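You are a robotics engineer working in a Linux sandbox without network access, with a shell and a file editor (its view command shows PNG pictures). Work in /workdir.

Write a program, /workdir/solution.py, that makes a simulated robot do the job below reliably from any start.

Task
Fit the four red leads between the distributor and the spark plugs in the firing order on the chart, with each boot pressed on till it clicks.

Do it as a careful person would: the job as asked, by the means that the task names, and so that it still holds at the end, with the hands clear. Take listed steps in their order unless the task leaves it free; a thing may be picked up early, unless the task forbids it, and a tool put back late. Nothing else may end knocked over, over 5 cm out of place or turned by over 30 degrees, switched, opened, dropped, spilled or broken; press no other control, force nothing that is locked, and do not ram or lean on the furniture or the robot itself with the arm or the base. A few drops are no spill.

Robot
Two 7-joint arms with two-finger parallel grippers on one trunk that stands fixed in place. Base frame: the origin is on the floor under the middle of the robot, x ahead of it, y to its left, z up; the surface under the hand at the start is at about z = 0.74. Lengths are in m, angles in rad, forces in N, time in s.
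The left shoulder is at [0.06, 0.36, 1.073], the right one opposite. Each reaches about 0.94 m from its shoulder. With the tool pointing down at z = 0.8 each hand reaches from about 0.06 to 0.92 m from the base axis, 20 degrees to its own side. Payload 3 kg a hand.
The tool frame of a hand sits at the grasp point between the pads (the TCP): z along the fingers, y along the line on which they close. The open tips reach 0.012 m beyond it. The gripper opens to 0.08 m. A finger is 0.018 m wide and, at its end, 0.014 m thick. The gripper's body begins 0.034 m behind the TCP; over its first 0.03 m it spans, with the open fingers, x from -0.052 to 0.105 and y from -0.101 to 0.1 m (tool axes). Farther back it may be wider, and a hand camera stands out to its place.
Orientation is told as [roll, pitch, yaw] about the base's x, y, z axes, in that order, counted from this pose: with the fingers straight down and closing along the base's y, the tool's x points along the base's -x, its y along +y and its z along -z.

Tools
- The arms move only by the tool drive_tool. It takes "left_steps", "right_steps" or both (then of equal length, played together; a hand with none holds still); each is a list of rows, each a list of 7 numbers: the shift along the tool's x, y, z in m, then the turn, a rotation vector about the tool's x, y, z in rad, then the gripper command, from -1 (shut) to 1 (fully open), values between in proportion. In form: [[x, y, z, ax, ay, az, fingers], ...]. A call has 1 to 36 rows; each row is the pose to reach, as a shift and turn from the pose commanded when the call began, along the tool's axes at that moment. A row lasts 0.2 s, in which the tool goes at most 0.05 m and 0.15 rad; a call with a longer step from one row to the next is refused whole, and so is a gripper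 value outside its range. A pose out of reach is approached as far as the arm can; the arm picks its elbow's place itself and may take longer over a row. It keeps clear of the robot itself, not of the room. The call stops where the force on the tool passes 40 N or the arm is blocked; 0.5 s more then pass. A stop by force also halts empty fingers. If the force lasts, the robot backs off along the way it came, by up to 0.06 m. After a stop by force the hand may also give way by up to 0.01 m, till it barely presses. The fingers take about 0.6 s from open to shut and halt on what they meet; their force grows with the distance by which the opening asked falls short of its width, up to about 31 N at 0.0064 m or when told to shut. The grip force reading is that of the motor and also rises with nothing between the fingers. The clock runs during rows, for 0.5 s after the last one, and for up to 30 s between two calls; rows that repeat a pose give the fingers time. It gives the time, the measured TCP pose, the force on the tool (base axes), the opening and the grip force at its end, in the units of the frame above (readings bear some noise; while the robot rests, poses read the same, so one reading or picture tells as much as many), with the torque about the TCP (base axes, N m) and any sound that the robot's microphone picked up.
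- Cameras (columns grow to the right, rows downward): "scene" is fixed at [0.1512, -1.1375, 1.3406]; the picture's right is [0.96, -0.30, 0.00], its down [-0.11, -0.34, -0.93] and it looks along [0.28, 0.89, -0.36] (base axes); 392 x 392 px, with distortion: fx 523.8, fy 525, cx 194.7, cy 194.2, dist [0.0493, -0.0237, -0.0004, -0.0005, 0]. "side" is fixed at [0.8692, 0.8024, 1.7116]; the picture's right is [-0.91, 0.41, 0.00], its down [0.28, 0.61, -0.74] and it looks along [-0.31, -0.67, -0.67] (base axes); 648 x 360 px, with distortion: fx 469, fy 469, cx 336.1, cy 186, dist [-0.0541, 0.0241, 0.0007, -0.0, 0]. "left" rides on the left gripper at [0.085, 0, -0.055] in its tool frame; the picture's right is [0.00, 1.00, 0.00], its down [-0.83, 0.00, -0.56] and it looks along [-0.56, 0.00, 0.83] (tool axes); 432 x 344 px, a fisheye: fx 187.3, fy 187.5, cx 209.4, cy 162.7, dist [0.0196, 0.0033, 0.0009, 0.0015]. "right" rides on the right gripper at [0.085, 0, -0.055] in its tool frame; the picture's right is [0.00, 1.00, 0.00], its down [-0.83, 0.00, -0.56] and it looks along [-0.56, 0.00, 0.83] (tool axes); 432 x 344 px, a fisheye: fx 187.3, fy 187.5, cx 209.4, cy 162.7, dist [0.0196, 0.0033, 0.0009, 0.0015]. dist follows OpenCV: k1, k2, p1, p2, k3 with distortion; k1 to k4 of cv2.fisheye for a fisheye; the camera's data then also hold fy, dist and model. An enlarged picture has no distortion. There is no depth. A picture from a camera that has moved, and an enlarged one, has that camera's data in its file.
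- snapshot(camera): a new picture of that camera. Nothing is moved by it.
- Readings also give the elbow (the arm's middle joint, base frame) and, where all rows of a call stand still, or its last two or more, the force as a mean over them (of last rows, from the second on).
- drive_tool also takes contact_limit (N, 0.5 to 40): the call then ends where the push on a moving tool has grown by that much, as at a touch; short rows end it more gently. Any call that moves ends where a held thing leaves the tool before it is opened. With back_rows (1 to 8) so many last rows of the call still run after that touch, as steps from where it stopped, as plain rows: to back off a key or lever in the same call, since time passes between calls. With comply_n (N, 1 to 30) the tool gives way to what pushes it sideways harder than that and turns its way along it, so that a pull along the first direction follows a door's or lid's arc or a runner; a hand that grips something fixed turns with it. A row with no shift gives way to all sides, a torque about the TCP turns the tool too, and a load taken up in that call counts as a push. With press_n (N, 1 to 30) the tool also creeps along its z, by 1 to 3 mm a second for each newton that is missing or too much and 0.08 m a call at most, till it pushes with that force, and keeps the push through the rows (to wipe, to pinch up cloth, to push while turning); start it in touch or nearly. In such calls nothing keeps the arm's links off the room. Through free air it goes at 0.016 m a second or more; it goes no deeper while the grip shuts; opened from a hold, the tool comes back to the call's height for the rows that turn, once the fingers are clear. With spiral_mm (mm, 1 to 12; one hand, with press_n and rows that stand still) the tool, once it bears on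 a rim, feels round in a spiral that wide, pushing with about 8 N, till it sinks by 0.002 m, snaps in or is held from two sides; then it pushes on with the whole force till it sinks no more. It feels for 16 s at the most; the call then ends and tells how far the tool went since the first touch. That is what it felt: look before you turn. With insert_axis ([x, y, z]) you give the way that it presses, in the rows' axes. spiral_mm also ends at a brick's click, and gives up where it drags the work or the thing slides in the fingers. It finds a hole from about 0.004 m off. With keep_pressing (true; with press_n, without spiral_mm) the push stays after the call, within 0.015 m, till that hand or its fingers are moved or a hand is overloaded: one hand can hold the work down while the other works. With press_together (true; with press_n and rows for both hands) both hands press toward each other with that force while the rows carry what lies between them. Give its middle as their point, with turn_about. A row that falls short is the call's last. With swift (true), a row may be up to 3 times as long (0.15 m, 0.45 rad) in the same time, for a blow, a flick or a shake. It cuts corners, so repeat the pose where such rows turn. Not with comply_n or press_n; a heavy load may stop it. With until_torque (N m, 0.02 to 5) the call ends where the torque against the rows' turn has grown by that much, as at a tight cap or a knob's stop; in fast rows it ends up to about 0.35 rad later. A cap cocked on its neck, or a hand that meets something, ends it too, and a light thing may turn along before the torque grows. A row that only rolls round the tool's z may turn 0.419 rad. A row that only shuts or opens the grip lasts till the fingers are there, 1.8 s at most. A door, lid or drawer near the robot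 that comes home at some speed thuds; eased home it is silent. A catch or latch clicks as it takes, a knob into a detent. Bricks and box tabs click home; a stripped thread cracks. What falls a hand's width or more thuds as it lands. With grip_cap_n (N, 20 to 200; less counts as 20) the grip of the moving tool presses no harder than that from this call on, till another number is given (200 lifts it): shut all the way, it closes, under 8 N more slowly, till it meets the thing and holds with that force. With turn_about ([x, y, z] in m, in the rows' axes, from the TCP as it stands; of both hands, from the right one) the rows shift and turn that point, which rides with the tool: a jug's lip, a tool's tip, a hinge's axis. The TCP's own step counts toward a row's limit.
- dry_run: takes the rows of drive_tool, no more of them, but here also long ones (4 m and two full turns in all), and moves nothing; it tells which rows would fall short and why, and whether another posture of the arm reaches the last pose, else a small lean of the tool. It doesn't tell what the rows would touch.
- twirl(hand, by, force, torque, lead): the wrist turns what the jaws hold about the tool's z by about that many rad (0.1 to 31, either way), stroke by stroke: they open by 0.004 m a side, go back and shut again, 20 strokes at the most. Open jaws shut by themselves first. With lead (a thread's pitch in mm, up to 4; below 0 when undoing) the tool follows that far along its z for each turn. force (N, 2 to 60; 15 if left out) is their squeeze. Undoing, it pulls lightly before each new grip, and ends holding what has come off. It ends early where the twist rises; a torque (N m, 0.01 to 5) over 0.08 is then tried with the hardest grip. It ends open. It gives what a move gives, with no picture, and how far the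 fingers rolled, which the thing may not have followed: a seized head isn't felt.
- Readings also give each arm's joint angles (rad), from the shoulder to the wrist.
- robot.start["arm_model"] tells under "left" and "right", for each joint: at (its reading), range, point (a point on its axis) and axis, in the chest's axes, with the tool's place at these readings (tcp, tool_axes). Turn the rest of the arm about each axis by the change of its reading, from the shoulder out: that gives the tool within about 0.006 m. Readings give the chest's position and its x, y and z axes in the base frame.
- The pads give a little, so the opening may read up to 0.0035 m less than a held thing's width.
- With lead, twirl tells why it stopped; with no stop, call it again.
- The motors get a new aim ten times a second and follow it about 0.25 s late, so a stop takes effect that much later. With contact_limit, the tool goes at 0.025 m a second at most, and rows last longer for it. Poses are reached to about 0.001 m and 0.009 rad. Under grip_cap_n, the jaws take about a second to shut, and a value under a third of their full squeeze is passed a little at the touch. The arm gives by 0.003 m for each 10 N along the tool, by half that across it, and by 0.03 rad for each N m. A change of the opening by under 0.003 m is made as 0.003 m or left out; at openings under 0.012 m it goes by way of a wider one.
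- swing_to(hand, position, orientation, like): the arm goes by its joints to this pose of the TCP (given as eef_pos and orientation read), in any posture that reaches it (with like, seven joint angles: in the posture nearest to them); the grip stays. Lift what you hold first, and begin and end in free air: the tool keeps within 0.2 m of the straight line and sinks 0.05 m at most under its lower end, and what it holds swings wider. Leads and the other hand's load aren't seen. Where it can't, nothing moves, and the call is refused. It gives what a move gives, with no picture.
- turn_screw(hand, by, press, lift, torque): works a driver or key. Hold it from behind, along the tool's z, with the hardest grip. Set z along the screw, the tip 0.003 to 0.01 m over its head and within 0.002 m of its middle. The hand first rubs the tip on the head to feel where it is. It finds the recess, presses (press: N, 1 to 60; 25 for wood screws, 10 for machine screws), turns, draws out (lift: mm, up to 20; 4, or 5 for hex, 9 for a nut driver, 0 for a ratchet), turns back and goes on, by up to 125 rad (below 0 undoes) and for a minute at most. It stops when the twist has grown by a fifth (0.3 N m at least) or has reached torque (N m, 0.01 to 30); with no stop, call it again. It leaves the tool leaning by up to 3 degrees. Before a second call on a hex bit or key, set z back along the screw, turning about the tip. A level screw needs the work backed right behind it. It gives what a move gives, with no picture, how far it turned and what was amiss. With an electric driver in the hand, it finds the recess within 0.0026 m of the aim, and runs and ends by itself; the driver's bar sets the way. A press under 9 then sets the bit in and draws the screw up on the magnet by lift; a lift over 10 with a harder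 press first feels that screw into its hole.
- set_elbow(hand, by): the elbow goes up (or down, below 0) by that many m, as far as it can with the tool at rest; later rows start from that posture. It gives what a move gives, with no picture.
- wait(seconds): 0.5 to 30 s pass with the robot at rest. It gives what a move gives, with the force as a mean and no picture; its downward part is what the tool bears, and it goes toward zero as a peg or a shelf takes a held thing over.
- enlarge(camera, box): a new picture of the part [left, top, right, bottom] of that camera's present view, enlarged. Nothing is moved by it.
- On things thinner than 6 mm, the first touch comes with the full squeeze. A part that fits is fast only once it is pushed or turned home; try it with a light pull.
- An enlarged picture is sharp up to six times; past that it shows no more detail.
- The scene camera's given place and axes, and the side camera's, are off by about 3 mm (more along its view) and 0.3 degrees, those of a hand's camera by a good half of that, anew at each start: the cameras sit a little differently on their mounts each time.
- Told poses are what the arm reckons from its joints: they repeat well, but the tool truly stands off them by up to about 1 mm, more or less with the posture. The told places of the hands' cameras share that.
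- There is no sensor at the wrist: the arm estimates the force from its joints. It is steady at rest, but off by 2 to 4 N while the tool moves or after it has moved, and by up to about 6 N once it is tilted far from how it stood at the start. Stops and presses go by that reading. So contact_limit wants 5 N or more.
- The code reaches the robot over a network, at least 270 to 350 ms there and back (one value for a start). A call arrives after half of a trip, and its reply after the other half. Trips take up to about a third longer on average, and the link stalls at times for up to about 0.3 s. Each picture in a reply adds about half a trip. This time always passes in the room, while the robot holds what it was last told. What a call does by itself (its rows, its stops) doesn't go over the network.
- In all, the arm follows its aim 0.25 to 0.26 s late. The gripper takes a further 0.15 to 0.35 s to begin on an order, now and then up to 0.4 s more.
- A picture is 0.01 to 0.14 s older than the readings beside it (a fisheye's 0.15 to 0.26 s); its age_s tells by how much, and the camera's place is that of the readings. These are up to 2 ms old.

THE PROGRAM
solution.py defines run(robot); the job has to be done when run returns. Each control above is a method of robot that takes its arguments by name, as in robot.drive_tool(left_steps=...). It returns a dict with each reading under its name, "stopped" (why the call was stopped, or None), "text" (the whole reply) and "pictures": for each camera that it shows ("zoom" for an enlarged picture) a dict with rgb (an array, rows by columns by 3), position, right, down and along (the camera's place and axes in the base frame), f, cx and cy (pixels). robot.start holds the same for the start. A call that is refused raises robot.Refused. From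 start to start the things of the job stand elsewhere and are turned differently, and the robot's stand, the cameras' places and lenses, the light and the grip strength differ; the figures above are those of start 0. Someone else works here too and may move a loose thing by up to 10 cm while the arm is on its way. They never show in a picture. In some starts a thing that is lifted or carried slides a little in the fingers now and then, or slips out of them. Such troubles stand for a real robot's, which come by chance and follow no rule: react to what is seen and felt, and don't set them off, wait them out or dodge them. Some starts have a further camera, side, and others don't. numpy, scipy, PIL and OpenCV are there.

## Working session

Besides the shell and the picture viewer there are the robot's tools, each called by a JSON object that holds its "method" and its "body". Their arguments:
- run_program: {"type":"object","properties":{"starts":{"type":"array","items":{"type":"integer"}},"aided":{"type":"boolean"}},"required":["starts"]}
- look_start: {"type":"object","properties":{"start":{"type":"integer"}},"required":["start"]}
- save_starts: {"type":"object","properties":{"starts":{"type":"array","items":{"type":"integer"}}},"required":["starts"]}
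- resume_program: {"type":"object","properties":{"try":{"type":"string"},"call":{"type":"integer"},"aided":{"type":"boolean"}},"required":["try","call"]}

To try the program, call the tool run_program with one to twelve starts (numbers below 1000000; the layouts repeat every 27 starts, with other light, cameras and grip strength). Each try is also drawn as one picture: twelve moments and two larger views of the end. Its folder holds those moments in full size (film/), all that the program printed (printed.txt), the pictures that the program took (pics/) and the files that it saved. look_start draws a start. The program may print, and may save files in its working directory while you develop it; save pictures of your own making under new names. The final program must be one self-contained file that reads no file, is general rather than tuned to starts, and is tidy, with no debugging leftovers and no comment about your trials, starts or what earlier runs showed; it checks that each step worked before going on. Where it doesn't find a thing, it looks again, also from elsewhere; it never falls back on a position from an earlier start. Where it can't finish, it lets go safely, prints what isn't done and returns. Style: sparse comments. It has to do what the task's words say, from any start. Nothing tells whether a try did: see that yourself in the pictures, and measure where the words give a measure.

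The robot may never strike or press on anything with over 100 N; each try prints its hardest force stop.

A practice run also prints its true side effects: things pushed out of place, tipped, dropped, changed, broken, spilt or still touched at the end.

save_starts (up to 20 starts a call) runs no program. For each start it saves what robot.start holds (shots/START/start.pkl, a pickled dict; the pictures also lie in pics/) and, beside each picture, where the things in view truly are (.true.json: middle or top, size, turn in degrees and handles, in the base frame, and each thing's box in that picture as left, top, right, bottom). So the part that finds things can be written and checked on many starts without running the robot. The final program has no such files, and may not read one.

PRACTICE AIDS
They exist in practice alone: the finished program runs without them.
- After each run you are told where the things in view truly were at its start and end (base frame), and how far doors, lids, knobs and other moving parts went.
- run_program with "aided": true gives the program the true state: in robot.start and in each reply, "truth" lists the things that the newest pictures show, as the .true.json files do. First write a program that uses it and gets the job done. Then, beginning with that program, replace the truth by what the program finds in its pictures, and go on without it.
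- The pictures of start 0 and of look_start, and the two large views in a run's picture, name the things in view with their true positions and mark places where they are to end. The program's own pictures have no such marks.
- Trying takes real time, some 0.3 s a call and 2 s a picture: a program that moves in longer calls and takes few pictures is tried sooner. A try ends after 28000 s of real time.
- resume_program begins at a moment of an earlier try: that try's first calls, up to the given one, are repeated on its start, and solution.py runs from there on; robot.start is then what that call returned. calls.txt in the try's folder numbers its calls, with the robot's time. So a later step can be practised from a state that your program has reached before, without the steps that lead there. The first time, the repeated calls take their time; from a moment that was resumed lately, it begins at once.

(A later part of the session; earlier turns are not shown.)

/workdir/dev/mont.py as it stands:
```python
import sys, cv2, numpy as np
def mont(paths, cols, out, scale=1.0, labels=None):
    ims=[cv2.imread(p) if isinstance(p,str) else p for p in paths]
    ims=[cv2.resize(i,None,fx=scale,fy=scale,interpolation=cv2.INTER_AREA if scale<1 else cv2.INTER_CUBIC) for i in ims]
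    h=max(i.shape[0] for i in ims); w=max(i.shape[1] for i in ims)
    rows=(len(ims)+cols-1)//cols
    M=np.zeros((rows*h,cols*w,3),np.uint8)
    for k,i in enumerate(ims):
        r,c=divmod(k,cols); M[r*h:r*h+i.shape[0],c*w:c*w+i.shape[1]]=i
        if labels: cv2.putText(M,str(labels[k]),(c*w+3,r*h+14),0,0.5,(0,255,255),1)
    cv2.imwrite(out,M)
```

```bash
cd /workdir; ls; ls src dev runs; wc -l src/*.py; cat src/a_base.py
```

```text
__pycache__
dev
pics
runs
shots
solution.py
src
start0
dev:
L.py
build.sh
e1.py
e2.py
e3.py
e4.py
e5.py
e6.py
e7.py
geo.py
heads.pkl
k1.py
kin.py
lib0.py
m1.png
m2.png
m3.png
m4.png
m5.png
mont.py
show.py
t1.py
t2.py
t3.py
t4.py
t5.py
t6.py
t7.py
t8.py
x1.py

runs:
003_start0
004_start0
005_start0
006_start0
007_start0
008_start0
009_start0
010_start0
011_start0
012_start0
012_start19
012_start2
012_start7
013_start0
013_start1
013_start12
013_start13
013_start16
013_start19
013_start2
013_start20
013_start21
013_start3
013_start6
013_start7

src:
a_base.py
b_head.py
c_leads.py
d_site.py
m_rig.py
  294 src/a_base.py
  104 src/b_head.py
  198 src/c_leads.py
  171 src/d_site.py
  107 src/m_rig.py
  874 total
"""Fits four ignition leads between the distributor and the spark plugs.

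Each lead is taken from the bench by one boot, the other boot is caught in the
air by the other hand, and the two are then pressed on one after the other.
"""
from collections import namedtuple
from copy import copy
from functools import cached_property
from itertools import permutations, product

import cv2
import numpy as np
from scipy.ndimage import map_coordinates, maximum_filter
from scipy.optimize import least_squares, linear_sum_assignment
from scipy.spatial import cKDTree
from scipy.spatial.transform import Rotation

X, Y, Z = np.eye(3)
BENCH = 0.74
CLEAR_Z = 1.10

# Shapes of the parts; heights count from the bench.
HEAD_HALF = np.array([0.05, 0.18])
HEAD_TOP = 0.048
TOWERS = [(-0.022, 0.022), (-0.022, -0.022), (0.022, 0.022), (0.022, -0.022)]
PLUGS = [(0.0, 0.150), (0.0, 0.085), (0.0, -0.085), (0.0, -0.150)]
TIPS = np.array([(*xy, 0.152) for xy in TOWERS] + [(*xy, 0.090) for xy in PLUGS])
BRASS_DROP = 0.003
SEAT_DEPTH = 0.020
BOOT_RADIUS, BOOT_LENGTH = 0.009, 0.048
CABLE_RADIUS, CABLE_LENGTH = 0.0035, 0.30


class Trouble(Exception):
    """A step did not work out."""


def norm(v):
    return np.linalg.norm(v, axis=-1)


def unit(v):
    v = np.asarray(v, float)
    return v / (norm(v)[..., None] + 1e-12)


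def turn(axis, angle):
    return Rotation.from_rotvec(np.asarray(axis, float) * angle).as_matrix()


def heading(yaw):
    return np.array([np.cos(yaw), np.sin(yaw), 0.0])


def across(v, axis):
    return v - axis * np.sum(v * axis, axis=-1, keepdims=True)


def angle_between(a, b):
    return np.arccos(np.clip(np.sum(unit(a) * unit(b), axis=-1), -1, 1))


def ramp(value, low, high):
    return np.clip((value - low) / (high - low), 0, 1)


def grid(*axes):
    return np.stack(np.meshgrid(*axes, indexing="ij"), -1)


def line(a, b, step):
    return np.linspace(a, b, int(np.ceil(norm(np.subtract(b, a)) / step)) + 1)


class Pose(namedtuple("Pose", "p R")):
    def out(self, points):
        return np.asarray(points) @ self.R.T + self.p

    def into(self, points):
        return (np.asarray(points) - self.p) @ self.R

    def shifted(self, by):
        return Pose(self.p + by, self.R)

    def toward(self, other, share):
        spin = Rotation.from_matrix(self.R.T @ other.R).as_rotvec()
        return Pose(self.p + share * (other.p - self.p), self.R @ turn(spin, share))

    def turn_to(self, other):
        return Rotation.from_matrix(self.R.T @ other.R).magnitude()


def standing(x, y, yaw):
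    return Pose(np.array([x, y, BENCH]), turn(Z, yaw))


def grip_frame(axis, forward, slant):
    """Tool axes for a boot whose mouth points along axis, with the camera on the mouth's side."""
    forward = unit(across(forward, axis))
    z = np.sin(slant) * axis + np.cos(slant) * forward
    x = np.cos(slant) * axis - np.sin(slant) * forward
    return np.column_stack([x, np.cross(z, x), z])


def aimed(yaw, dip):
    """Tool axes with the fingers pointing along yaw and dipping by that angle."""
    return grip_frame(-Z, heading(yaw), dip)


def hand_boxes(gap):
    """The hand as boxes in tool axes: fingers first, then body, camera and wrist."""
    half = gap / 2
    fingers = [((-0.009, half, -0.012), (0.009, half + 0.014, 0.012)),
               ((-0.010, half + 0.004, -0.035), (0.010, half + 0.026, -0.012))]
    mirrored = [((a[0], -b[1], a[2]), (b[0], -a[1], b[2])) for a, b in fingers]
    return np.array(fingers + mirrored + [
        ((-0.020, -0.102, -0.060), (0.020, 0.102, -0.035)),
        ((-0.030, -0.102, -0.110), (0.030, 0.102, -0.060)),
        ((-0.053, -0.017, -0.081), (-0.020, 0.017, -0.046)),
        ((0.078, -0.013, -0.082), (0.110, 0.013, -0.050)),
        ((0.030, -0.007, -0.101), (0.080, 0.007, -0.068)),
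        ((-0.045, -0.055, -0.200), (0.045, 0.055, -0.110)),
        ((-0.055, -0.060, -0.360), (0.055, 0.060, -0.200))])


class Boot(namedtuple("Boot", "neck axis")):
    """neck: where the cable enters; axis: from there toward the mouth."""

    def at(self, along):
        return self.neck + np.multiply.outer(along, self.axis)

    @property
    def mouth(self):
        return self.at(BOOT_LENGTH)

    @property
    def middle(self):
        return self.at(BOOT_LENGTH / 2)

    def out_of(self, pose):
        return Boot(pose.out(self.neck), pose.R @ self.axis)

    def into(self, pose):
        return Boot(pose.into(self.neck), self.axis @ pose.R)


class View:
    """A picture with its camera's geometry and colour maps."""

    def __init__(self, picture, gains=1.0):
        self.rgb = (picture["rgb"] * gains).astype(np.float32)
        self.size = np.array(self.rgb.shape[1::-1])
        self.position = np.array(picture["position"], float)
        self.axes = np.array([picture["right"], picture["down"], picture["along"]], float)
        self.focal = np.array([picture["f"], picture.get("fy", picture["f"])], float)
        self.centre = np.array([picture["cx"], picture["cy"]], float)
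        self.model, self.dist = picture.get("model"), picture.get("dist")
        self.hidden = np.zeros(self.rgb.shape[:2], np.uint8)
        if self.model == "fisheye":
            pixels = grid(*map(np.arange, self.size)).transpose(1, 0, 2)
            self.hidden[norm(pixels - self.centre) > 1.1 * self.focal[0]] = 1

    def hide_hand(self, pose, gap):
        """Leaves out the pixels that this hand covers."""
        for low, high in hand_boxes(gap) + [[-0.002], [0.002]]:
            cuts = line(low, high, 0.04)[:, 1]
            for span in zip(cuts, cuts[1:]):
                corners = pose.out(grid([low[0], high[0]], span, [low[2], high[2]]).reshape(-1, 3))
                if ((corners - self.position) @ self.axes[2]).min() > 0.02:
                    pixels = np.clip(self.project(corners), -5000, 5000).astype(np.int32)
                    cv2.fillConvexPoly(self.hidden, cv2.convexHull(pixels), 1)

    def seen_from(self, pose):
        """The same view, placed in that pose's axes."""
        view = copy(self)
        view.position, view.axes = pose.into(self.position), self.axes @ pose.R
        return view

    def project(self, points):
        x, y, z = np.moveaxis((np.asarray(points) - self.position) @ self.axes.T, -1, 0)
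        if self.model == "fisheye":
            r = np.hypot(x, y) + 1e-12
            t = np.arctan2(r, z)
            scale = t * np.polyval([*self.dist[::-1], 1], t * t) / r
        else:
            scale = 1 / np.maximum(z, 1e-6)
            if self.model:
                r2 = np.minimum((x * x + y * y) * scale ** 2, 1)
                scale = scale * (1 + r2 * (self.dist[0] + r2 * self.dist[1]))
        return np.stack([x * scale, y * scale], -1) * self.focal + self.centre

    def ray(self, pixel):
        flat = (pixel - self.centre) / self.focal
        if self.model == "fisheye":
            angle = spread = norm(flat) + 1e-9
            for _ in range(4):
                angle = spread / np.polyval([*self.dist[::-1], 1], angle ** 2)
            flat = flat * np.tan(angle) / spread
        return unit(np.append(flat, 1) @ self.axes)

    def scale(self, point):
        return self.focal[0] / norm(point - self.position)

    def sample(self, image, points):
        """The map's values at these points, NaN where the view doesn't show them."""
        pixels = np.moveaxis(self.project(points), -1, 0)[::-1]
        return map_coordinates(np.where(self.hidden, np.nan, image), pixels, order=1, cval=np.nan)

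    @cached_property
    def smooth(self):
        return cv2.GaussianBlur(self.rgb, (0, 0), 0.7).transpose(2, 0, 1)

    @cached_property
    def grey(self):
        return self.smooth.mean(0)

    @cached_property
    def light(self):
        return np.log(self.grey + 12)

    @cached_property
    def red(self):
        r, g, b = self.smooth
        return ramp((r - np.maximum(g, b)) / (r + 15), 0.15, 0.45)

    @cached_property
    def off_red(self):
        """Pixels from the nearest red."""
        return cv2.distanceTransform((self.red < 0.6).astype(np.uint8), cv2.DIST_L2, 3)

    @cached_property
    def black(self):
        level = np.median(self.light[self.hidden == 0])
        tint = np.ptp(self.smooth, axis=0) / (self.smooth.max(0) + 25)
        return ramp(max(level, 4.4) - self.light, 0.05, 0.35) * ramp(tint, 0.3, 0.15)

    @cached_property
    def blue(self):
        r, g, b = self.smooth
        return ramp((b - (r + g) / 2) / (b + 15), 0.04, 0.14)

    @cached_property
    def brass_spots(self):
        r, g, b = self.smooth
        brass = (np.minimum(r, 2 * g - 0.5 * r) - b) / (r + 25) > 0.3
        brass = cv2.morphologyEx(brass.astype(np.uint8), cv2.MORPH_CLOSE, np.ones((3, 3), np.uint8))
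        _, labels, stats, _ = cv2.connectedComponentsWithStats(brass)
        spots = [(-1e4, -1e4)]
        for label in np.flatnonzero((stats[:, 4] > 4) & (stats[:, 4] < 5000)):
            hull = cv2.moments(cv2.convexHull(cv2.findNonZero((labels == label).astype(np.uint8))))
            if hull["m00"] > 0:
                spots.append((hull["m10"] / hull["m00"], hull["m01"] / hull["m00"]))
        return cKDTree(spots)


def white_balance(picture):
    """Channel gains that take a camera's colour cast off the green bench."""
    view = View(picture)
    spots = grid(np.arange(0.3, 0.8, 0.01), np.arange(-0.45, 0.3, 0.01), [BENCH]).reshape(-1, 3)
    colours = np.array([view.sample(channel, spots) for channel in view.smooth]).T
    colours = colours[colours.min(1) > 25]
    if len(colours) < 200:
        return np.ones(3)
    chroma = colours / colours[:, 1:2]
    greyness = chroma.sum(1)
    green = np.median(chroma[greyness < np.median(greyness)], axis=0)
    return np.clip(np.array([0.90, 1.0, 0.87]) / green, 0.75, 1.3)


def mean_over(views, colour, points, unseen=0.0):
    """A colour map at these points, averaged over the views that show them."""
    values = np.array([view.sample(getattr(view, colour), points) for view in views])
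    count = np.isfinite(values).sum(0)
    return np.where(count > 0, np.nansum(values, 0) / np.maximum(count, 1), unseen)


def search_pose(score, centre, spans, rounds):
    """Narrowing grid search over x, y and yaw; score takes many poses at once."""
    centre, spans = np.array(centre, float), np.array(spans, float)
    steps = grid(*[np.linspace(-1, 1, 7)] * 3).reshape(-1, 3)
    for _ in range(rounds):
        poses = centre + steps * spans
        scores = score(poses)
        centre, spans = poses[scores.argmax()], spans * 0.45
    return centre, scores.max()


def place(poses, points):
    x, y, yaw = poses.T[:, :, None]
    px, py, pz = np.asarray(points).T
    c, s = np.cos(yaw), np.sin(yaw)
    return np.stack([x + c * px - s * py, y + s * px + c * py, BENCH + pz + 0 * x], -1)
```

```bash
cd /workdir; cat src/b_head.py src/c_leads.py
```

```text
def find_head(views):
    """Rough x, y and yaw of the blue cylinder head, or None."""
    def outline(grow, z):
        hx, hy = HEAD_HALF + grow
        sides = grid([-hx, hx], np.linspace(-hy, hy, 11), [z]).reshape(-1, 3)
        ends = grid(np.linspace(-hx, hx, 5), [-hy, hy], [z]).reshape(-1, 3)
        return np.vstack([sides, ends])

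    inner, outer = outline(-0.007, HEAD_TOP), outline(0.012, HEAD_TOP)

    def score(poses):
        return (mean_over(views, "blue", place(poses, inner)).mean(1)
                - 0.7 * mean_over(views, "blue", place(poses, outer)).mean(1))

    poses = grid(np.arange(0.25, 0.8, 0.02), np.arange(-0.3, 0.31, 0.025),
                 np.arange(-0.6, 0.61, 0.15)).reshape(-1, 3)
    pose, fit = search_pose(score, poses[score(poses).argmax()], [0.02, 0.03, 0.15], 4)
    return pose if fit > 0.2 else None


def fit_head(views, rough):
    """The head's pose from the brass tips of its eight terminals, or None."""
    tips = TIPS - BRASS_DROP * Z

    def misses(view, points):
        return view.brass_spots.query(view.project(points))[0] / view.scale(points)

    def score(poses):
        points = place(poses, tips)
        return sum(np.exp(-(misses(view, points) / 0.006) ** 2).sum(1) for view in views)

    pose, _ = search_pose(score, rough, [0.021, 0.03, 0.1], 5)
    points = standing(*pose).out(tips)
    seen = sum(misses(view, points) < 0.005 for view in views)
    if (seen > 0).sum() < 7 or seen.sum() < 12:
        return None
    head = standing(*pose)
    labels = [mean_over(views, "light", head.out([(side * 0.026, y + dy, HEAD_TOP)
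                                                  for _, y in PLUGS for dy in (-0.006, 0.006)])).mean()
              for side in (-1, 1)]
    return head if labels[0] > labels[1] else standing(*pose[:2], pose[2] + np.pi)


CHART_LEAN = np.radians(62.5)
CHART_TOWERS = [(0.0275, 0.1025), (-0.0275, 0.1025), (0.0275, 0.1575), (-0.0275, 0.1575)]
CHART_PLUGS = [(0.1625, 0.13), (0.092, 0.13), (-0.092, 0.13), (-0.1625, 0.13)]


def on_chart(spots):
    """Chart-frame points for places on the sheet, given as (to the left, up the slope)."""
    left, up = np.moveaxis(np.asarray(spots, float), -1, 0)
    return np.stack([up * np.cos(CHART_LEAN), left, up * np.sin(CHART_LEAN)], -1)


def find_chart(views, around, spans):
    """x, y and yaw of the chart's foot, by matching a sketch of its drawing, or None."""
    def matcher(step):
        spots = grid(np.arange(-0.2, 0.201, step), np.arange(0.04, 0.22, step)).reshape(-1, 2)
        rings = norm(spots[:, None] - np.array(CHART_TOWERS + CHART_PLUGS)).min(1)
        disc = (norm(spots - [0, 0.13]) < 0.056) & (rings > 0.016)
        paper = (rings < 0.016) | (np.abs(spots[:, 1] - 0.13) > 0.075)
        sketch = np.where(disc, -1.0, np.where(paper, 0.25, 0.0))
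        points = on_chart(spots)

        def score(poses):
            total = 0
            for view in views:
                shade = view.sample(view.light - 0.7 * view.red, place(poses, points))
                seen = np.isfinite(shade)
                count = seen.sum(1, keepdims=True) + 1e-9
                a, b = np.nan_to_num(shade), sketch * seen
                a, b = (unit((c - c.sum(1, keepdims=True) / count) * seen) for c in (a, b))
                total = total + (a * b).sum(1) * np.sqrt(seen.mean(1))
            return total / len(views)
        return score

    steps = np.array([0.025, 0.025, 0.2])
    poses = around + grid(*[np.arange(-span, span + 1e-6, step)
                            for span, step in zip(spans, steps)]).reshape(-1, 3)
    pose = poses[matcher(0.02)(poses).argmax()]
    pose, fit = search_pose(matcher(0.007), pose, steps, 4)
    return pose if fit > 0.5 else None


def read_chart(views, chart):
    """The plug for each tower, by matching the digits on the drawn cap with the plugs', or None."""
    def patch(view, spot, wide, high):
        spots = spot + 0.001 * grid(np.arange(-wide, wide + 1), np.arange(-high, high + 1))
        return view.sample(view.light, chart.out(on_chart(spots))).astype(np.float32)

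    alike = np.zeros((4, 4))
    for tower, plug in product(range(4), repeat=2):
        scores = []
        for view in views:
            digit = patch(view, CHART_TOWERS[tower], 8, 10)
            field = patch(view, CHART_PLUGS[plug], 14, 15)
            if np.isfinite(digit).all() and np.isfinite(field).all():
                scores.append(cv2.matchTemplate(field, digit, cv2.TM_CCOEFF_NORMED).max())
        alike[tower, plug] = max(scores, default=0)
    plugs = linear_sum_assignment(alike, maximize=True)[1]
    clear = (alike.argmax(1) == plugs) & (alike.max(1) > 0.7)
    return [(tower, 4 + plug) for tower, plug in enumerate(plugs.tolist())] if clear.sum() >= 3 else None


def sphere(count):
    k = np.arange(count) + 0.5
    z, around = 1 - 2 * k / count, k * np.pi * (3 - np.sqrt(5))
    return np.stack([np.sqrt(1 - z * z) * np.cos(around), np.sqrt(1 - z * z) * np.sin(around), z], -1)


def seen_mean(values, unseen):
    return np.where(np.isfinite(values), values, unseen).mean(-1)


def boot_likeness(views, necks, axes):
    """From 0 to 1: how far a black boot with a red tail shows at each pose."""
    necks, axes = necks[:, None], axes[:, None]
    body = necks + axes * np.linspace(0.014, 0.042, 5)[:, None]
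    tail = necks - axes * np.array([0.004, 0.009, 0.014])[:, None]
    total = weight = 0
    for view in views:
        sight = unit(necks - view.position)
        side, ahead = unit(np.cross(axes, sight)), unit(across(axes, sight))
        inner = np.hstack([body, body + 0.005 * side, body - 0.005 * side, necks + 0.005 * axes])
        beyond = necks + BOOT_LENGTH * axes + ahead * (0.005 + 0.009 * np.abs(axes @ sight.mT))
        outer = np.hstack([body + 0.014 * side, body - 0.014 * side, beyond, beyond, beyond])
        black = view.sample(view.black, inner)
        red = view.sample(view.red, tail)
        red = red * (1 - np.nan_to_num(np.minimum(*(view.sample(view.red, tail + shift * side)
                                                    for shift in (-0.008, 0.008)))))
        rise = view.sample(view.light, outer) - seen_mean(view.sample(view.light, inner), 4)[:, None]
        seen = np.isfinite(black).mean(1) * np.isfinite(red).mean(1)
        total = total + seen * (seen_mean(black, 0.7) ** 2 * seen_mean(red, 0.7)
                                * (0.4 + 0.6 * seen_mean(ramp(rise, 0.1, 0.45), 0.5)))
        weight = weight + seen
    return total / np.maximum(weight, 2)


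def optimise(score, spread, rounds, count=300):
    """Cross-entropy search from zero; score takes rows of parameters and the round's number."""
    random = np.random.default_rng(0)
    mean, cover = np.zeros(len(spread)), np.eye(len(spread))
    for number in range(rounds):
        rows = random.multivariate_normal(mean, cover, count)
        best = rows[np.argsort(-score(rows * spread, number))[:count // 8]]
        cover = 0.4 * cover + 0.6 * (best - mean).T @ (best - mean) / len(best)
        mean = best.mean(0)
    return mean * spread


def varied(boot, changes):
    """Necks and axes of the boot, shifted by three parameters and leant by three."""
    axes = unit(boot.axis + across(changes[..., 3:6], boot.axis))
    return boot.middle + changes[..., :3] - axes * BOOT_LENGTH / 2, axes


def neck_spots(view):
    """Pixels where a red cable runs into something black."""
    size = max(3, int(view.focal[0] / 50) | 1)
    red = cv2.blur(view.red, (size, size))
    black = cv2.erode(view.black, np.ones((size - 1, size - 1), np.uint8))
    meeting = cv2.blur(red * cv2.dilate(black, np.ones((3 * size, 3 * size), np.uint8)), (size, size))
    meeting *= cv2.blur(view.black, (2 * size + 1, 2 * size + 1))
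    peaks = (meeting == maximum_filter(meeting, 2 * size + 1)) & (meeting > 0.02) & (view.hidden == 0)
    return np.argwhere(peaks)[np.argsort(-meeting[peaks])[:60], ::-1]


def find_boots(views, inside):
    """Boots that several views agree on, best first, among the places that inside() admits."""
    seeds = []
    for view in views:
        others = [other for other in views if norm(other.position - view.position) > 0.03]
        for pixel in neck_spots(view):
            points = view.position + np.outer(np.arange(0.08, 0.8, 0.003), view.ray(pixel))
            points = points[inside(points)]
            if len(points):
                near = np.array([other.sample(other.off_red, points) / other.scale(points) for other in others])
                near = seen_mean(np.exp(-(near.T / 0.005) ** 2), 0.5)
                peaks = (near == maximum_filter(near, 3)) & (near > 0.55)
                seeds += list(points[peaks])
    seeds = np.reshape(seeds, (-1, 3))
    seeds = seeds[np.unique(np.round(seeds / 0.005), axis=0, return_index=True)[1]]
    if not len(seeds):
        return []
    axes = sphere(150)
    middles = seeds[:, None] + 0.025 * axes
    rough = (mean_over(views, "black", middles) + mean_over(views, "black", middles + 0.014 * axes)
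             + mean_over(views, "red", seeds[:, None] - 0.01 * axes))
    seed, axis = np.unravel_index(np.argsort(-rough, axis=None)[:6000], rough.shape)
    necks, axes = seeds[seed], axes[axis]
    scores = boot_likeness(views, necks, axes)
    found = []
    for _ in range(24):
        best = scores.argmax()
        if scores[best] < 0.2:
            break
        boot = Boot(necks[best], axes[best])
        scores[norm(necks + 0.024 * axes - boot.middle) < 0.012] = 0
        change = optimise(lambda rows, _: boot_likeness(views, *varied(boot, rows)),
                          [0.003] * 3 + [0.15] * 3, 7, 160)
        boot = Boot(*varied(boot, change))
        found.append((boot_likeness(views, boot.neck[None], boot.axis[None])[0], boot))
    boots = []
    for score, boot in sorted(found, key=lambda pair: -pair[0]):
        if score > 0.4 and all(norm(boot.middle - other.middle) > 0.016 for _, other in boots):
            boots.append((score, boot))
    return boots


def outline_points(eye, neck, axis, swell):
    """Points on a boot's outline as seen from eye, with their outward directions."""
    along = np.array([0.003, 0.006, 0.009, *np.linspace(0.014, 0.0455, 12)])
    radius = np.where(along < 0.012, 0.0043 + 0.29 * along, BOOT_RADIUS + swell)[:, None]
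    centres, mouth = neck + np.outer(along, axis), neck + BOOT_LENGTH * axis
    side = unit(np.cross(axis, mouth - eye))
    near = unit(across(eye - mouth, axis))
    sight = unit(mouth - eye)
    tip = -sight @ axis
    arc = np.linspace(-0.9, 0.9, 9)[:, None]
    rim = mouth + 0.0084 * (np.sin(arc) * side - np.sign(tip) * np.cos(arc) * near)
    ahead = unit(across(axis, sight))
    arc_out = unit(np.cos(arc) * ahead + abs(tip) * np.sin(arc) * side)
    arc = np.linspace(-0.6, 0.6, 5)[:, None]
    joint = neck + 0.0039 * (np.sin(arc) * side + np.cos(arc) * near)
    back = -unit(across(axis, unit(neck - eye)))
    points = np.vstack([centres + radius * side, centres - radius * side, rim, joint])
    outward = np.vstack([np.tile(side, (len(along), 1)), np.tile(-side, (len(along), 1)),
                         arc_out, np.tile(back, (len(joint), 1))])
    return points, outward, np.arange(len(points)) >= len(points) - len(joint)


def fit_boot(views, boot, spread, reaches=(0.004, 0.002, 0.001, 0.0007)):
    """The boot's pose drawn onto its edges in the pictures, and the share of edges found."""
    spread = np.array([*spread, 0.0002])
    change = np.zeros(7)

    def outlines(change):
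        neck, axis = varied(boot, change)
        return [outline_points(view.position, neck, axis, change[6]) for view in views]

    for reach in reaches:
        edges = []
        for view, (points, outward, joint) in zip(views, outlines(change)):
            pixel = 1 / view.scale(boot.middle)
            span = max(reach, 2 * pixel)
            offsets = np.linspace(-span, span, 41)
            probes = points[:, None] + outward[:, None] * offsets[:, None]
            inner, outer = (probes + shift * pixel * outward[:, None] for shift in (-1, 1))
            dark, bright = view.sample(view.grey, inner), view.sample(view.grey, outer)
            rise = (bright - dark) / (dark.min(1, keepdims=True) + 30)
            redder = view.smooth[0] - view.smooth[1]
            rise[joint] = (view.sample(redder, outer[joint]) - view.sample(redder, inner[joint])) / 40
            seen = np.isfinite(rise).all(1)
            rise = np.nan_to_num(rise)
            best = (np.sqrt(np.maximum(rise, 0)) * np.exp(-0.7 * (offsets / span) ** 2)).argmax(1)
            peak = np.maximum(rise - 0.5 * rise[np.arange(len(rise)), best][:, None], 0)
            peak *= np.abs(offsets - offsets[best][:, None]) < 2 * pixel + span / 20
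            found = (peak @ offsets) / (peak.sum(1) + 1e-9)
            trust = ramp(rise[np.arange(len(rise)), best], 0.05, 0.2) * seen
            edges.append((points + outward * found[:, None], outward, trust / max(pixel, 0.0002), seen))

        def misses(scaled):
            rows = [np.sum((points - found) * outward, 1) * weight for (points, _, _), (found, outward, weight, _)
                    in zip(outlines(scaled * spread), edges)]
            return np.concatenate(rows)

        def residuals(scaled):
            miss = misses(scaled)
            return np.append(np.sign(miss) * np.sqrt(np.log1p((miss / 0.7) ** 2)), scaled)

        change = least_squares(residuals, change / spread, diff_step=1e-4, max_nfev=25).x * spread
    weights = np.concatenate([edge[2] for edge in edges])
    hits = (np.abs(misses(change / spread)) < 1.5) & (weights > 0)
    return Boot(*varied(boot, change)), hits.sum() / max(sum(edge[3].sum() for edge in edges), 12)


def trace_cable(views, boot):
    """The cable's course from this boot on, a point for each centimetre, and how red it is there."""
    bends = sphere(700)
    bends = np.vstack([Z, bends[bends[:, 2] > 0.87]])
    bend_cost = 2.5 * np.arccos(bends[:, 2]) ** 2

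    def redness(points):
        near = [np.exp(-(view.sample(view.off_red, points) / view.scale(points) / 0.003) ** 2)
                * (0.7 + 0.3 * view.sample(view.red, points)) for view in views]
        count = np.isfinite(near).sum(0)
        return (np.nansum(near, 0) + 0.15) / (count + 0.5)

    paths, ways, scores = boot.neck[None, None], -boot.axis[None], np.zeros(1)
    for _ in range(round(CABLE_LENGTH / 0.01)):
        first = unit(np.cross(ways, [0.31, 0.17, 0.93]))
        steps = bends @ np.stack([first, np.cross(ways, first), ways], 1)
        ends = paths[:, -1:] + 0.01 * steps
        totals = (scores[:, None] + redness(ends) - bend_cost).ravel()
        order = np.argsort(-totals)[:2000]
        cells = np.round(ends.reshape(-1, 3)[order] / 0.003)
        order = order[np.sort(np.unique(cells, axis=0, return_index=True)[1])][:120]
        paths = np.hstack([paths[order // len(bends)], ends.reshape(-1, 1, 3)[order]])
        ways, scores = steps.reshape(-1, 3)[order], totals[order]
    return paths[0], redness(paths[0])
```

```bash
cd /workdir; cat src/d_site.py src/m_rig.py; cat dev/build.sh dev/L.py dev/t8.py
```

```text
def balls(points, radius):
    points = np.reshape(points, (-1, 3))
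    return np.column_stack([points, np.full(len(points), radius)])


def boot_balls(boot):
    return np.vstack([balls(boot.at(np.linspace(0.018, 0.042, 5)), BOOT_RADIUS),
                      balls(boot.at(np.array([0.003, 0.009])), 0.006)])


def hand_balls(pose, gap):
    spots = [grid(*(line([a], [b], 0.02)[:, 0] for a, b in zip(*box))).reshape(-1, 3) for box in hand_boxes(gap)]
    return balls(pose.out(np.vstack(spots)), 0.003)


def room(poses, gap, obstacles):
    """The least distance from the hand at these poses to the obstacles, up to 5 cm."""
    boxes = hand_boxes(gap)
    middle, half = boxes.mean(1), (boxes[:, 1] - boxes[:, 0]) / 2
    least = 0.05
    for pose in poses:
        local = pose.into(obstacles[:, :3])
        near = (np.abs(local - [0.03, 0, -0.17]) < [0.12, 0.14, 0.23]).all(1)
        beyond = np.abs(local[near, None] - middle) - half
        distance = norm(np.maximum(beyond, 0)) + np.minimum(beyond.max(-1), 0)
        least = (distance - obstacles[near, 3:]).min(initial=least)
    return least


def over_bench(pose, gap):
    boxes = hand_boxes(gap)
    return pose.p[2] + (boxes * pose.R[2]).min(1).sum(1).min() - BENCH


def swept(poses, step=0.02):
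    steps = [poses[0]]
    for a, b in zip(poses, poses[1:]):
        count = int(np.ceil(max(norm(b.p - a.p) / step, a.turn_to(b) / 0.2, 0.1)))
        steps += [a.toward(b, k / count) for k in range(1, count + 1)]
    return steps


def arch(one, other):
    """The expected course of a cable between two upright boots."""
    t = np.linspace(0, 1, 41)[:, None]
    for rise in np.arange(0.05, 0.3, 0.005):
        points = ((1 - t) ** 3 * one + 3 * t * (1 - t) ** 2 * (one + rise * Z)
                  + 3 * t * t * (1 - t) * (other + rise * Z) + t ** 3 * other)
        if norm(np.diff(points, axis=0)).sum() > CABLE_LENGTH:
            break
    return points


class Site:
    """What is known of the bench: the head, the chart and the leads fitted so far."""

    def __init__(self, head, chart, wiring):
        self.head, self.chart, self.wiring = head, chart, wiring
        self.tips = head.out(TIPS)
        self.seated = set()
        self.cables = {}

    def seat(self, terminal):
        return Boot(self.tips[terminal] + (BOOT_LENGTH - SEAT_DEPTH) * Z, -Z)

    def spot(self, ahead, left, z):
        return np.array([self.head.p[0] + ahead, self.head.p[1] + left, z])

    @cached_property
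    def engine(self):
        hx, hy = HEAD_HALF
        xs, ys = line([-hx], [hx], 0.008)[:, 0], line([-hy], [hy], 0.008)[:, 0]
        ring = np.array([heading(a) for a in np.arange(0, 6.28, 0.2)])
        parts = [balls(grid(xs * 0.88, ys * 0.97, [HEAD_TOP - 0.002]), 0.002),
                 balls(grid([-hx, hx], ys, [0.02, 0.03, 0.04]), 0.001),
                 balls(grid(xs, [-hy, hy], [0.02, 0.03, 0.04]), 0.001),
                 balls(grid([-0.064, 0.064], ys * 1.15, [0.004]), 0.004),
                 balls(grid(xs * 1.28, [-0.206, 0.206], [0.004]), 0.004),
                 balls(grid([-0.038, 0.038], 0.057 * np.arange(-3, 4), [0.051]), 0.007)]
        parts += [balls(ring * radius + z * Z, 0.005) for radius, z in
                  [(0.041, 0.075), (0.041, 0.088), (0.04, 0.101), (0.04, 0.116), (0.025, 0.118)]]
        parts += [balls(tip - np.outer([0.004, 0.012, 0.02], Z), 0.005) for tip in TIPS]
        parts += [balls(tip - 0.03 * Z, 0.011) for tip in TIPS]
        # The bench farther to the sides is not looked at, so it counts as occupied.
        parts.append(balls(grid(np.arange(-0.3, 0.5, 0.02), [-0.43, 0.43], np.arange(0.01, 0.28, 0.02)), 0.01))
        parts = np.vstack(parts)
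        return np.column_stack([self.head.out(parts[:, :3]), parts[:, 3]])

    def hard(self, but=None):
        sheet = on_chart(grid(np.arange(-0.21, 0.211, 0.015), np.arange(0, 0.301, 0.015)))
        prop = grid([0.15, 0.19], [-0.21, 0.21], np.arange(0, 0.2, 0.02))
        parts = [self.engine, balls(self.chart.out(sheet), 0.008), balls(self.chart.out(prop), 0.008)]
        return np.vstack(parts + [boot_balls(self.seat(t)) for t in self.seated if t != but])

    def soft(self):
        return balls(np.vstack([np.zeros((0, 3)), *self.cables.values()]), CABLE_RADIUS)

    def is_open(self, points):
        """Whether a loose boot could be at these points."""
        local = self.head.into(points)
        x, y, z = np.moveaxis(np.abs(local), -1, 0)
        solid = (((x < HEAD_HALF[0]) & (y < HEAD_HALF[1]) & (z < HEAD_TOP))
                 | ((np.hypot(x, y) < 0.05) & (z < 0.155)))
        x, y, z = np.moveaxis(self.chart.into(points), -1, 0)
        solid |= (np.abs(y) < 0.21) & (z < 0.27) & (x > z / np.tan(CHART_LEAN) - 0.005)
        for terminal in self.seated:
            solid |= norm(points - self.seat(terminal).neck) < 0.015
        return ~solid & (np.abs(local[..., :2]) < [0.35, 0.5]).all(-1) & (local[..., 2] > -0.06)


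SLANT = np.radians(37)
HOLD = 0.022
PAD_MIDDLE = 0.002

Lead = namedtuple("Lead", "boot cable")
Grasp = namedtuple("Grasp", "cost arm pose gap lead along")


def tightness(distance, wanted):
    return max(0.0, 1 - distance / wanted)


def grasp_on(point, axis, forward, slant):
    R = grip_frame(axis, forward, slant)
    return Pose(point - PAD_MIDDLE * R[:, 2], R)


def pick_options(site, arms, lead, others):
    """Ways to take this lead from above by its boot, or by the cable near it, with their cost."""
    own = cKDTree(np.vstack([lead.cable, lead.boot.at(np.linspace(0, BOOT_LENGTH, 6))]))
    loose = np.vstack([balls(np.zeros((0, 3)), 0)] + [
        part for other in others for part in (boot_balls(other.boot), balls(other.cable, CABLE_RADIUS))])
    loose = loose[own.query(loose[:, :3])[0] > 0.007]
    hard = site.hard()
    hard = hard[norm(hard[:, :2] - lead.boot.neck[:2]) < 0.4]
    places = [(along, lead.boot.at(along), lead.boot.axis) for along in (HOLD, 0.034)]
    places += [(-0.01 * k, lead.cable[k], unit(lead.cable[k - 2] - lead.cable[k + 2])) for k in (3, 5, 7, 9)
               if abs(lead.cable[k, 2] - BENCH - CABLE_RADIUS) < 0.007]
    options = []
    for along, point, axis in places:
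        on_boot = along > 0
        slants = np.radians([37, 18, 0, -12, -24] if on_boot else [0, -15])
        rolls = np.radians([0, -7, 7] if on_boot else [0])
        arm = arms[0] if axis[1] > 0 else arms[1]
        if not on_boot:
            point, axis = np.append(point[:2], BENCH + CABLE_RADIUS), unit(across(axis, Z))
        for slant, roll, skew in product(slants, rolls, np.radians([0, -13, 13, -26, 26, -38, 38])):
            gap = ((0.032 if on_boot else 0.022) + 0.018 * abs(np.sin(skew))) / np.cos(skew)
            way = turn(Z, skew) @ axis
            pose = grasp_on(point, way, turn(way, roll) @ -Z, slant)
            least = max(0.001 - over_bench(pose, gap), 0)
            for lift in {least, max(least, 0.005 * on_boot)}:
                raised = pose.shifted(lift * Z)
                firm = room([raised], gap, hard) if lift < 0.0085 else -1
                if firm < 0:
                    continue
                cost = (3 * tightness(firm, 0.012) + 4 * tightness(room([raised], gap, loose), 0.004)
                        + 2 * abs(roll) + 3 * skew ** 2 + 40 * lift + 1.5 * abs(axis[2])
                        + 1.5 * max(0.0, abs(axis[0]) - 0.5) + 0.3 * (along > HOLD)
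                        + (0 if slant == SLANT and along == HOLD else 0.7 + 0.5 * abs(slant))
                        + (0 if on_boot else 1.5 - 10 * along))
                options.append(Grasp(cost, arm, raised, gap, lead, along))
    ranked = []
    for option in sorted(options, key=lambda option: option.cost)[:12]:
        path = swept([option.pose.shifted(0.01 * Z), option.pose.shifted(0.3 * Z)], 0.025)
        if room(path, option.gap, hard) > 0.002:
            brush = tightness(room(path, option.gap, site.soft()), 0.01)
            ranked.append(option._replace(cost=option.cost + 2 * brush))
    return ranked


class Arm:
    def __init__(self, name, side):
        self.name, self.side = name, side
        self.fingers = 1.0
        self.boot = None

    def read(self, reply):
        tilt = Rotation.from_euler("xyz", reply[f"{self.name}_orientation"]).as_matrix()
        self.pose = Pose(np.array(reply[f"{self.name}_eef_pos"]), tilt @ np.diag([-1.0, 1.0, -1.0]))
        self.gap = reply[f"{self.name}_finger_gap"]
        self.force = np.array(reply[f"{self.name}_force"])

    @property
    def inward(self):
        return -self.side * np.pi / 2


class Rig:
    """The robot's controls, in base-frame poses."""

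    def __init__(self, robot):
        self.robot = robot
        self.arms = self.left, self.right = Arm("left", 1), Arm("right", -1)
        self.read(robot.start)
        pictures = robot.start["pictures"]
        self.gains = {name: white_balance(picture) for name, picture in pictures.items()}
        self.first = {name: View(picture, self.gains[name]) for name, picture in pictures.items()}
        self.first_pose = {arm.name: arm.pose for arm in self.arms}
        self.fixed = [name for name in pictures if name not in self.first_pose]

    def read(self, reply):
        for arm in self.arms:
            arm.read(reply)
        return reply

    def other(self, arm):
        return self.left if arm is self.right else self.right

    @staticmethod
    def rows(tracks):
        steps = {}
        for arm, track in tracks.items():
            steps[f"{arm.name}_steps"] = [
                [*arm.pose.into(pose.p).tolist(),
                 *Rotation.from_matrix(arm.pose.R.T @ pose.R).as_rotvec().tolist(), arm.fingers]
                for pose in track]
        return steps

    def send(self, tracks, **options):
        return self.read(self.robot.drive_tool(**self.rows(tracks), **options))

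    def move(self, paths, step=0.04, **options):
        """Straight lines through each arm's poses, in step; True if all arrived."""
        legs = max(map(len, paths.values()))
        tracks = {arm: [arm.pose] for arm in paths}
        for leg in range(legs):
            ends = {arm: (tracks[arm][-1], path[min(leg, len(path) - 1)]) for arm, path in paths.items()}
            count = int(np.ceil(max(max(norm(b.p - a.p) / step, a.turn_to(b) / 0.12, 0.1)
                                    for a, b in ends.values())))
            for arm, (a, b) in ends.items():
                tracks[arm] += [a.toward(b, k / count) for k in range(1, count + 1)]
        tracks = {arm: track[1:] + track[-1:] for arm, track in tracks.items()}
        for first in range(0, len(tracks[arm]), 18):
            part = {arm: track[first:first + 18] for arm, track in tracks.items()}
            if self.send(part, **options)["stopped"]:
                return False
            if any(norm(arm.pose.p - track[-1].p) > 0.008 or arm.pose.turn_to(track[-1]) > 0.03
                   for arm, track in part.items()):
                return False
        return True

    def set_gap(self, arm, gap):
        arm.fingers = float(np.clip(gap / 0.04 - 1, -1, 1))
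        return self.send({arm: [arm.pose] * 3})

    def wait(self, seconds):
        return self.read(self.robot.wait(seconds=seconds))

    def lens(self, camera):
        """The camera's geometry as it stands now."""
        view = copy(self.first[camera])
        if camera in self.first_pose:
            then, now = self.first_pose[camera], getattr(self, camera).pose
            view.position = now.out(then.into(view.position))
            view.axes = view.axes @ then.R @ now.R.T
        return view

    def look(self, camera, points=None, margin=0.0):
        """A new picture, enlarged to take in the points with that margin in metres."""
        if points is not None:
            lens = self.lens(camera)
            points = np.reshape(points, (-1, 3))
            pixels = lens.project(points)
            low, high = pixels.min(0), pixels.max(0)
            half = (high - low).max() / 2 + margin * lens.scale(points.mean(0))
            half = min(half, lens.size.min() / 2 - 1)
            centre = np.clip((low + high) / 2, half, lens.size - half)
            box = np.round([*(centre - half), *(centre + half)]).astype(int).tolist()
            picture = self.robot.enlarge(camera=camera, box=box)["pictures"]["zoom"]
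        else:
            picture = self.robot.snapshot(camera=camera)["pictures"][camera]
        view = View(picture, self.gains[camera])
        for arm in self.arms:
            view.hide_hand(arm.pose, arm.gap)
        return view


#!/bin/bash
cd /workdir; cat src/*.py > solution.py
for f in "$@"; do cat dev/$f.py >> solution.py; done
python3 -m py_compile solution.py
import sys,glob,json,pickle,time,os
sys.path.insert(0,'/workdir/dev')
exec(''.join(open(f).read() for f in sorted(glob.glob('/workdir/src/*.py'))))
from mont import mont
np.set_printoptions(precision=4,suppress=True,linewidth=200)
def loadv(path):
    c=json.load(open(path[:-4]+'.json')); c['rgb']=cv2.imread(path)[:,:,::-1].copy(); v=View(c); v.path=path; return v
def startof(k): return pickle.load(open(f'/workdir/shots/{k}/start.pkl','rb'))
def truthof(k):
    t={}
    for f in glob.glob(f'/workdir/shots/{k}/pics/*.true.json'):
        j=json.load(open(f))
        for b in (j if isinstance(j,list) else j.get('things',[])): t[(b['name'],tuple(b['centre']))]=b
    return list(t.values())
def bgr(v): return np.ascontiguousarray(v.rgb[:,:,::-1].astype(np.uint8))
def dots(im,v,P,col=(0,255,255),r=1,s=1):
    for u in v.project(np.reshape(P,(-1,3))):
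        if np.isfinite(u).all() and abs(u).max()<5000: cv2.circle(im,(int((u[0]+.5)*s*16-8),int((u[1]+.5)*s*16-8)),r*16,col,-1,cv2.LINE_AA,4)
    return im
def runviews(run):
    d=glob.glob(f'/workdir/runs/{run}')[0]+'/pics/'
    P={}
    for f in sorted(glob.glob(d+'*.png')):
        if not os.path.exists(f[:-4]+'.json'): continue
        c=json.load(open(f[:-4]+'.json')); c['rgb']=cv2.imread(f)[:,:,::-1].copy(); P[os.path.basename(f)[:-4]]=c
    G={n:white_balance(P['000_'+n]) for n in ('left','right','scene','side') if '000_'+n in P}
    out={}
    for n,c in P.items():
        cam=n[4:] if n[4:]!='zoom' else c.get('camera',c.get('of'))
        out[n]=View(c,G.get(cam,(G['left']+G['right'])/2)); out[n].name=n
    return out
def selfhide(v,gap=0.08):
    A=np.array([[0,1,0],[-0.829,0,-0.559],[-0.559,0,0.829]]); R=v.axes.T@A; U,_,W=np.linalg.svd(R); R=U@W
    v.tool=Pose(v.position-R@[0.085,0,-0.055],R); v.hide_hand(v.tool,gap); return v
def tri(obs):
    A=np.zeros((3,3)); b=np.zeros(3)
    for v,uv in obs:
        d=v.ray(uv); M=np.eye(3)-np.outer(d,d); A+=M; b+=M@v.position
    return np.linalg.solve(A,b)
KS=(0,1,2,3,6,7,12,13,16,19,20,21)
def surveyviews(k):
    V=runviews(f'013_start{k}'); N=[n for n in V if n[:3]!='000']
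    names=['oL','oR','cL','hL','cR','hR','aL','zL','aR','zR','bL','bR','scene']
    W={a:V[n] for a,n in zip(names,N)}
    for a in names[:-1]: selfhide(W[a])
    return W
from L import *
heads,charts=pickle.load(open('heads.pkl','rb'))
HX={2:(0.4,0),3:(0.4,0),17:(0.4,0),6:(0.6,0),24:(0.6,0),4:(0.5,-0.05),8:(0.5,-0.05),10:(0.5,0),26:(0.55,0)}
for k in range(27):
    T=truthof(k); H=standing(*HX.get(k,(0.55,-0.05)),0)
    c=[b for b in T if 'chart' in b['name']]
    if c: S=standing(*c[0]['centre'][:2],np.radians(c[0]['yaw']+90)); C=Pose(S.out([-0.0965,0,0]),S.R)
    else:
        s=startof(k); c=find_chart([View(s['pictures'][n]) for n in ('scene','side')],[H.p[0]+0.25,H.p[1],0],[0.15,0.25,0.4])
        if c is None: print(k,'no chart'); continue
        C=standing(*c)
    site=Site(H,C,None); B=np.array([b['centre'] for b in T if b['name']=='lead boot'])
    leads=[]
    for l in T:
        if l['name']!='red plug lead': continue
        e=np.array(l['corners']); e=e if e.shape[1]==3 else np.c_[e,[0.749,0.749]]
        pair=[]
        for a,b in ((e[0],e[-1]),(e[-1],e[0])):
            m=B[norm(B-a).argmin()]; pair.append(Lead(Boot(m-0.022*unit(m-a),unit(m-a)),np.linspace(a,b,31)-[0,0,0.004]))
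        leads.append(pair)
    t=time.time(); out=[]
    for pair in leads:
        o=sorted(sum([pick_options(site,'LR',l,[x for p in leads for x in p]) for l in pair],[]),key=lambda o:o.cost)
        if not o: out.append('NONE '+str(H.into([l.boot.middle for l in pair])[:,:2].round(2).tolist())+str(H.into(C.p).round(2))); continue
        g=o[0]; out.append(f"{g.cost:.1f}{g.arm} a{g.along*1000:.0f} s{np.degrees(np.arcsin(g.pose.R[:,2]@g.lead.boot.axis)):.0f} k{np.degrees(np.arcsin(g.pose.R[:,1]@g.lead.boot.axis)):.0f} r{room([g.pose],g.gap,site.hard())*1000:.0f}")
    print(k,' | '.join(out),round(time.time()-t,1))
```

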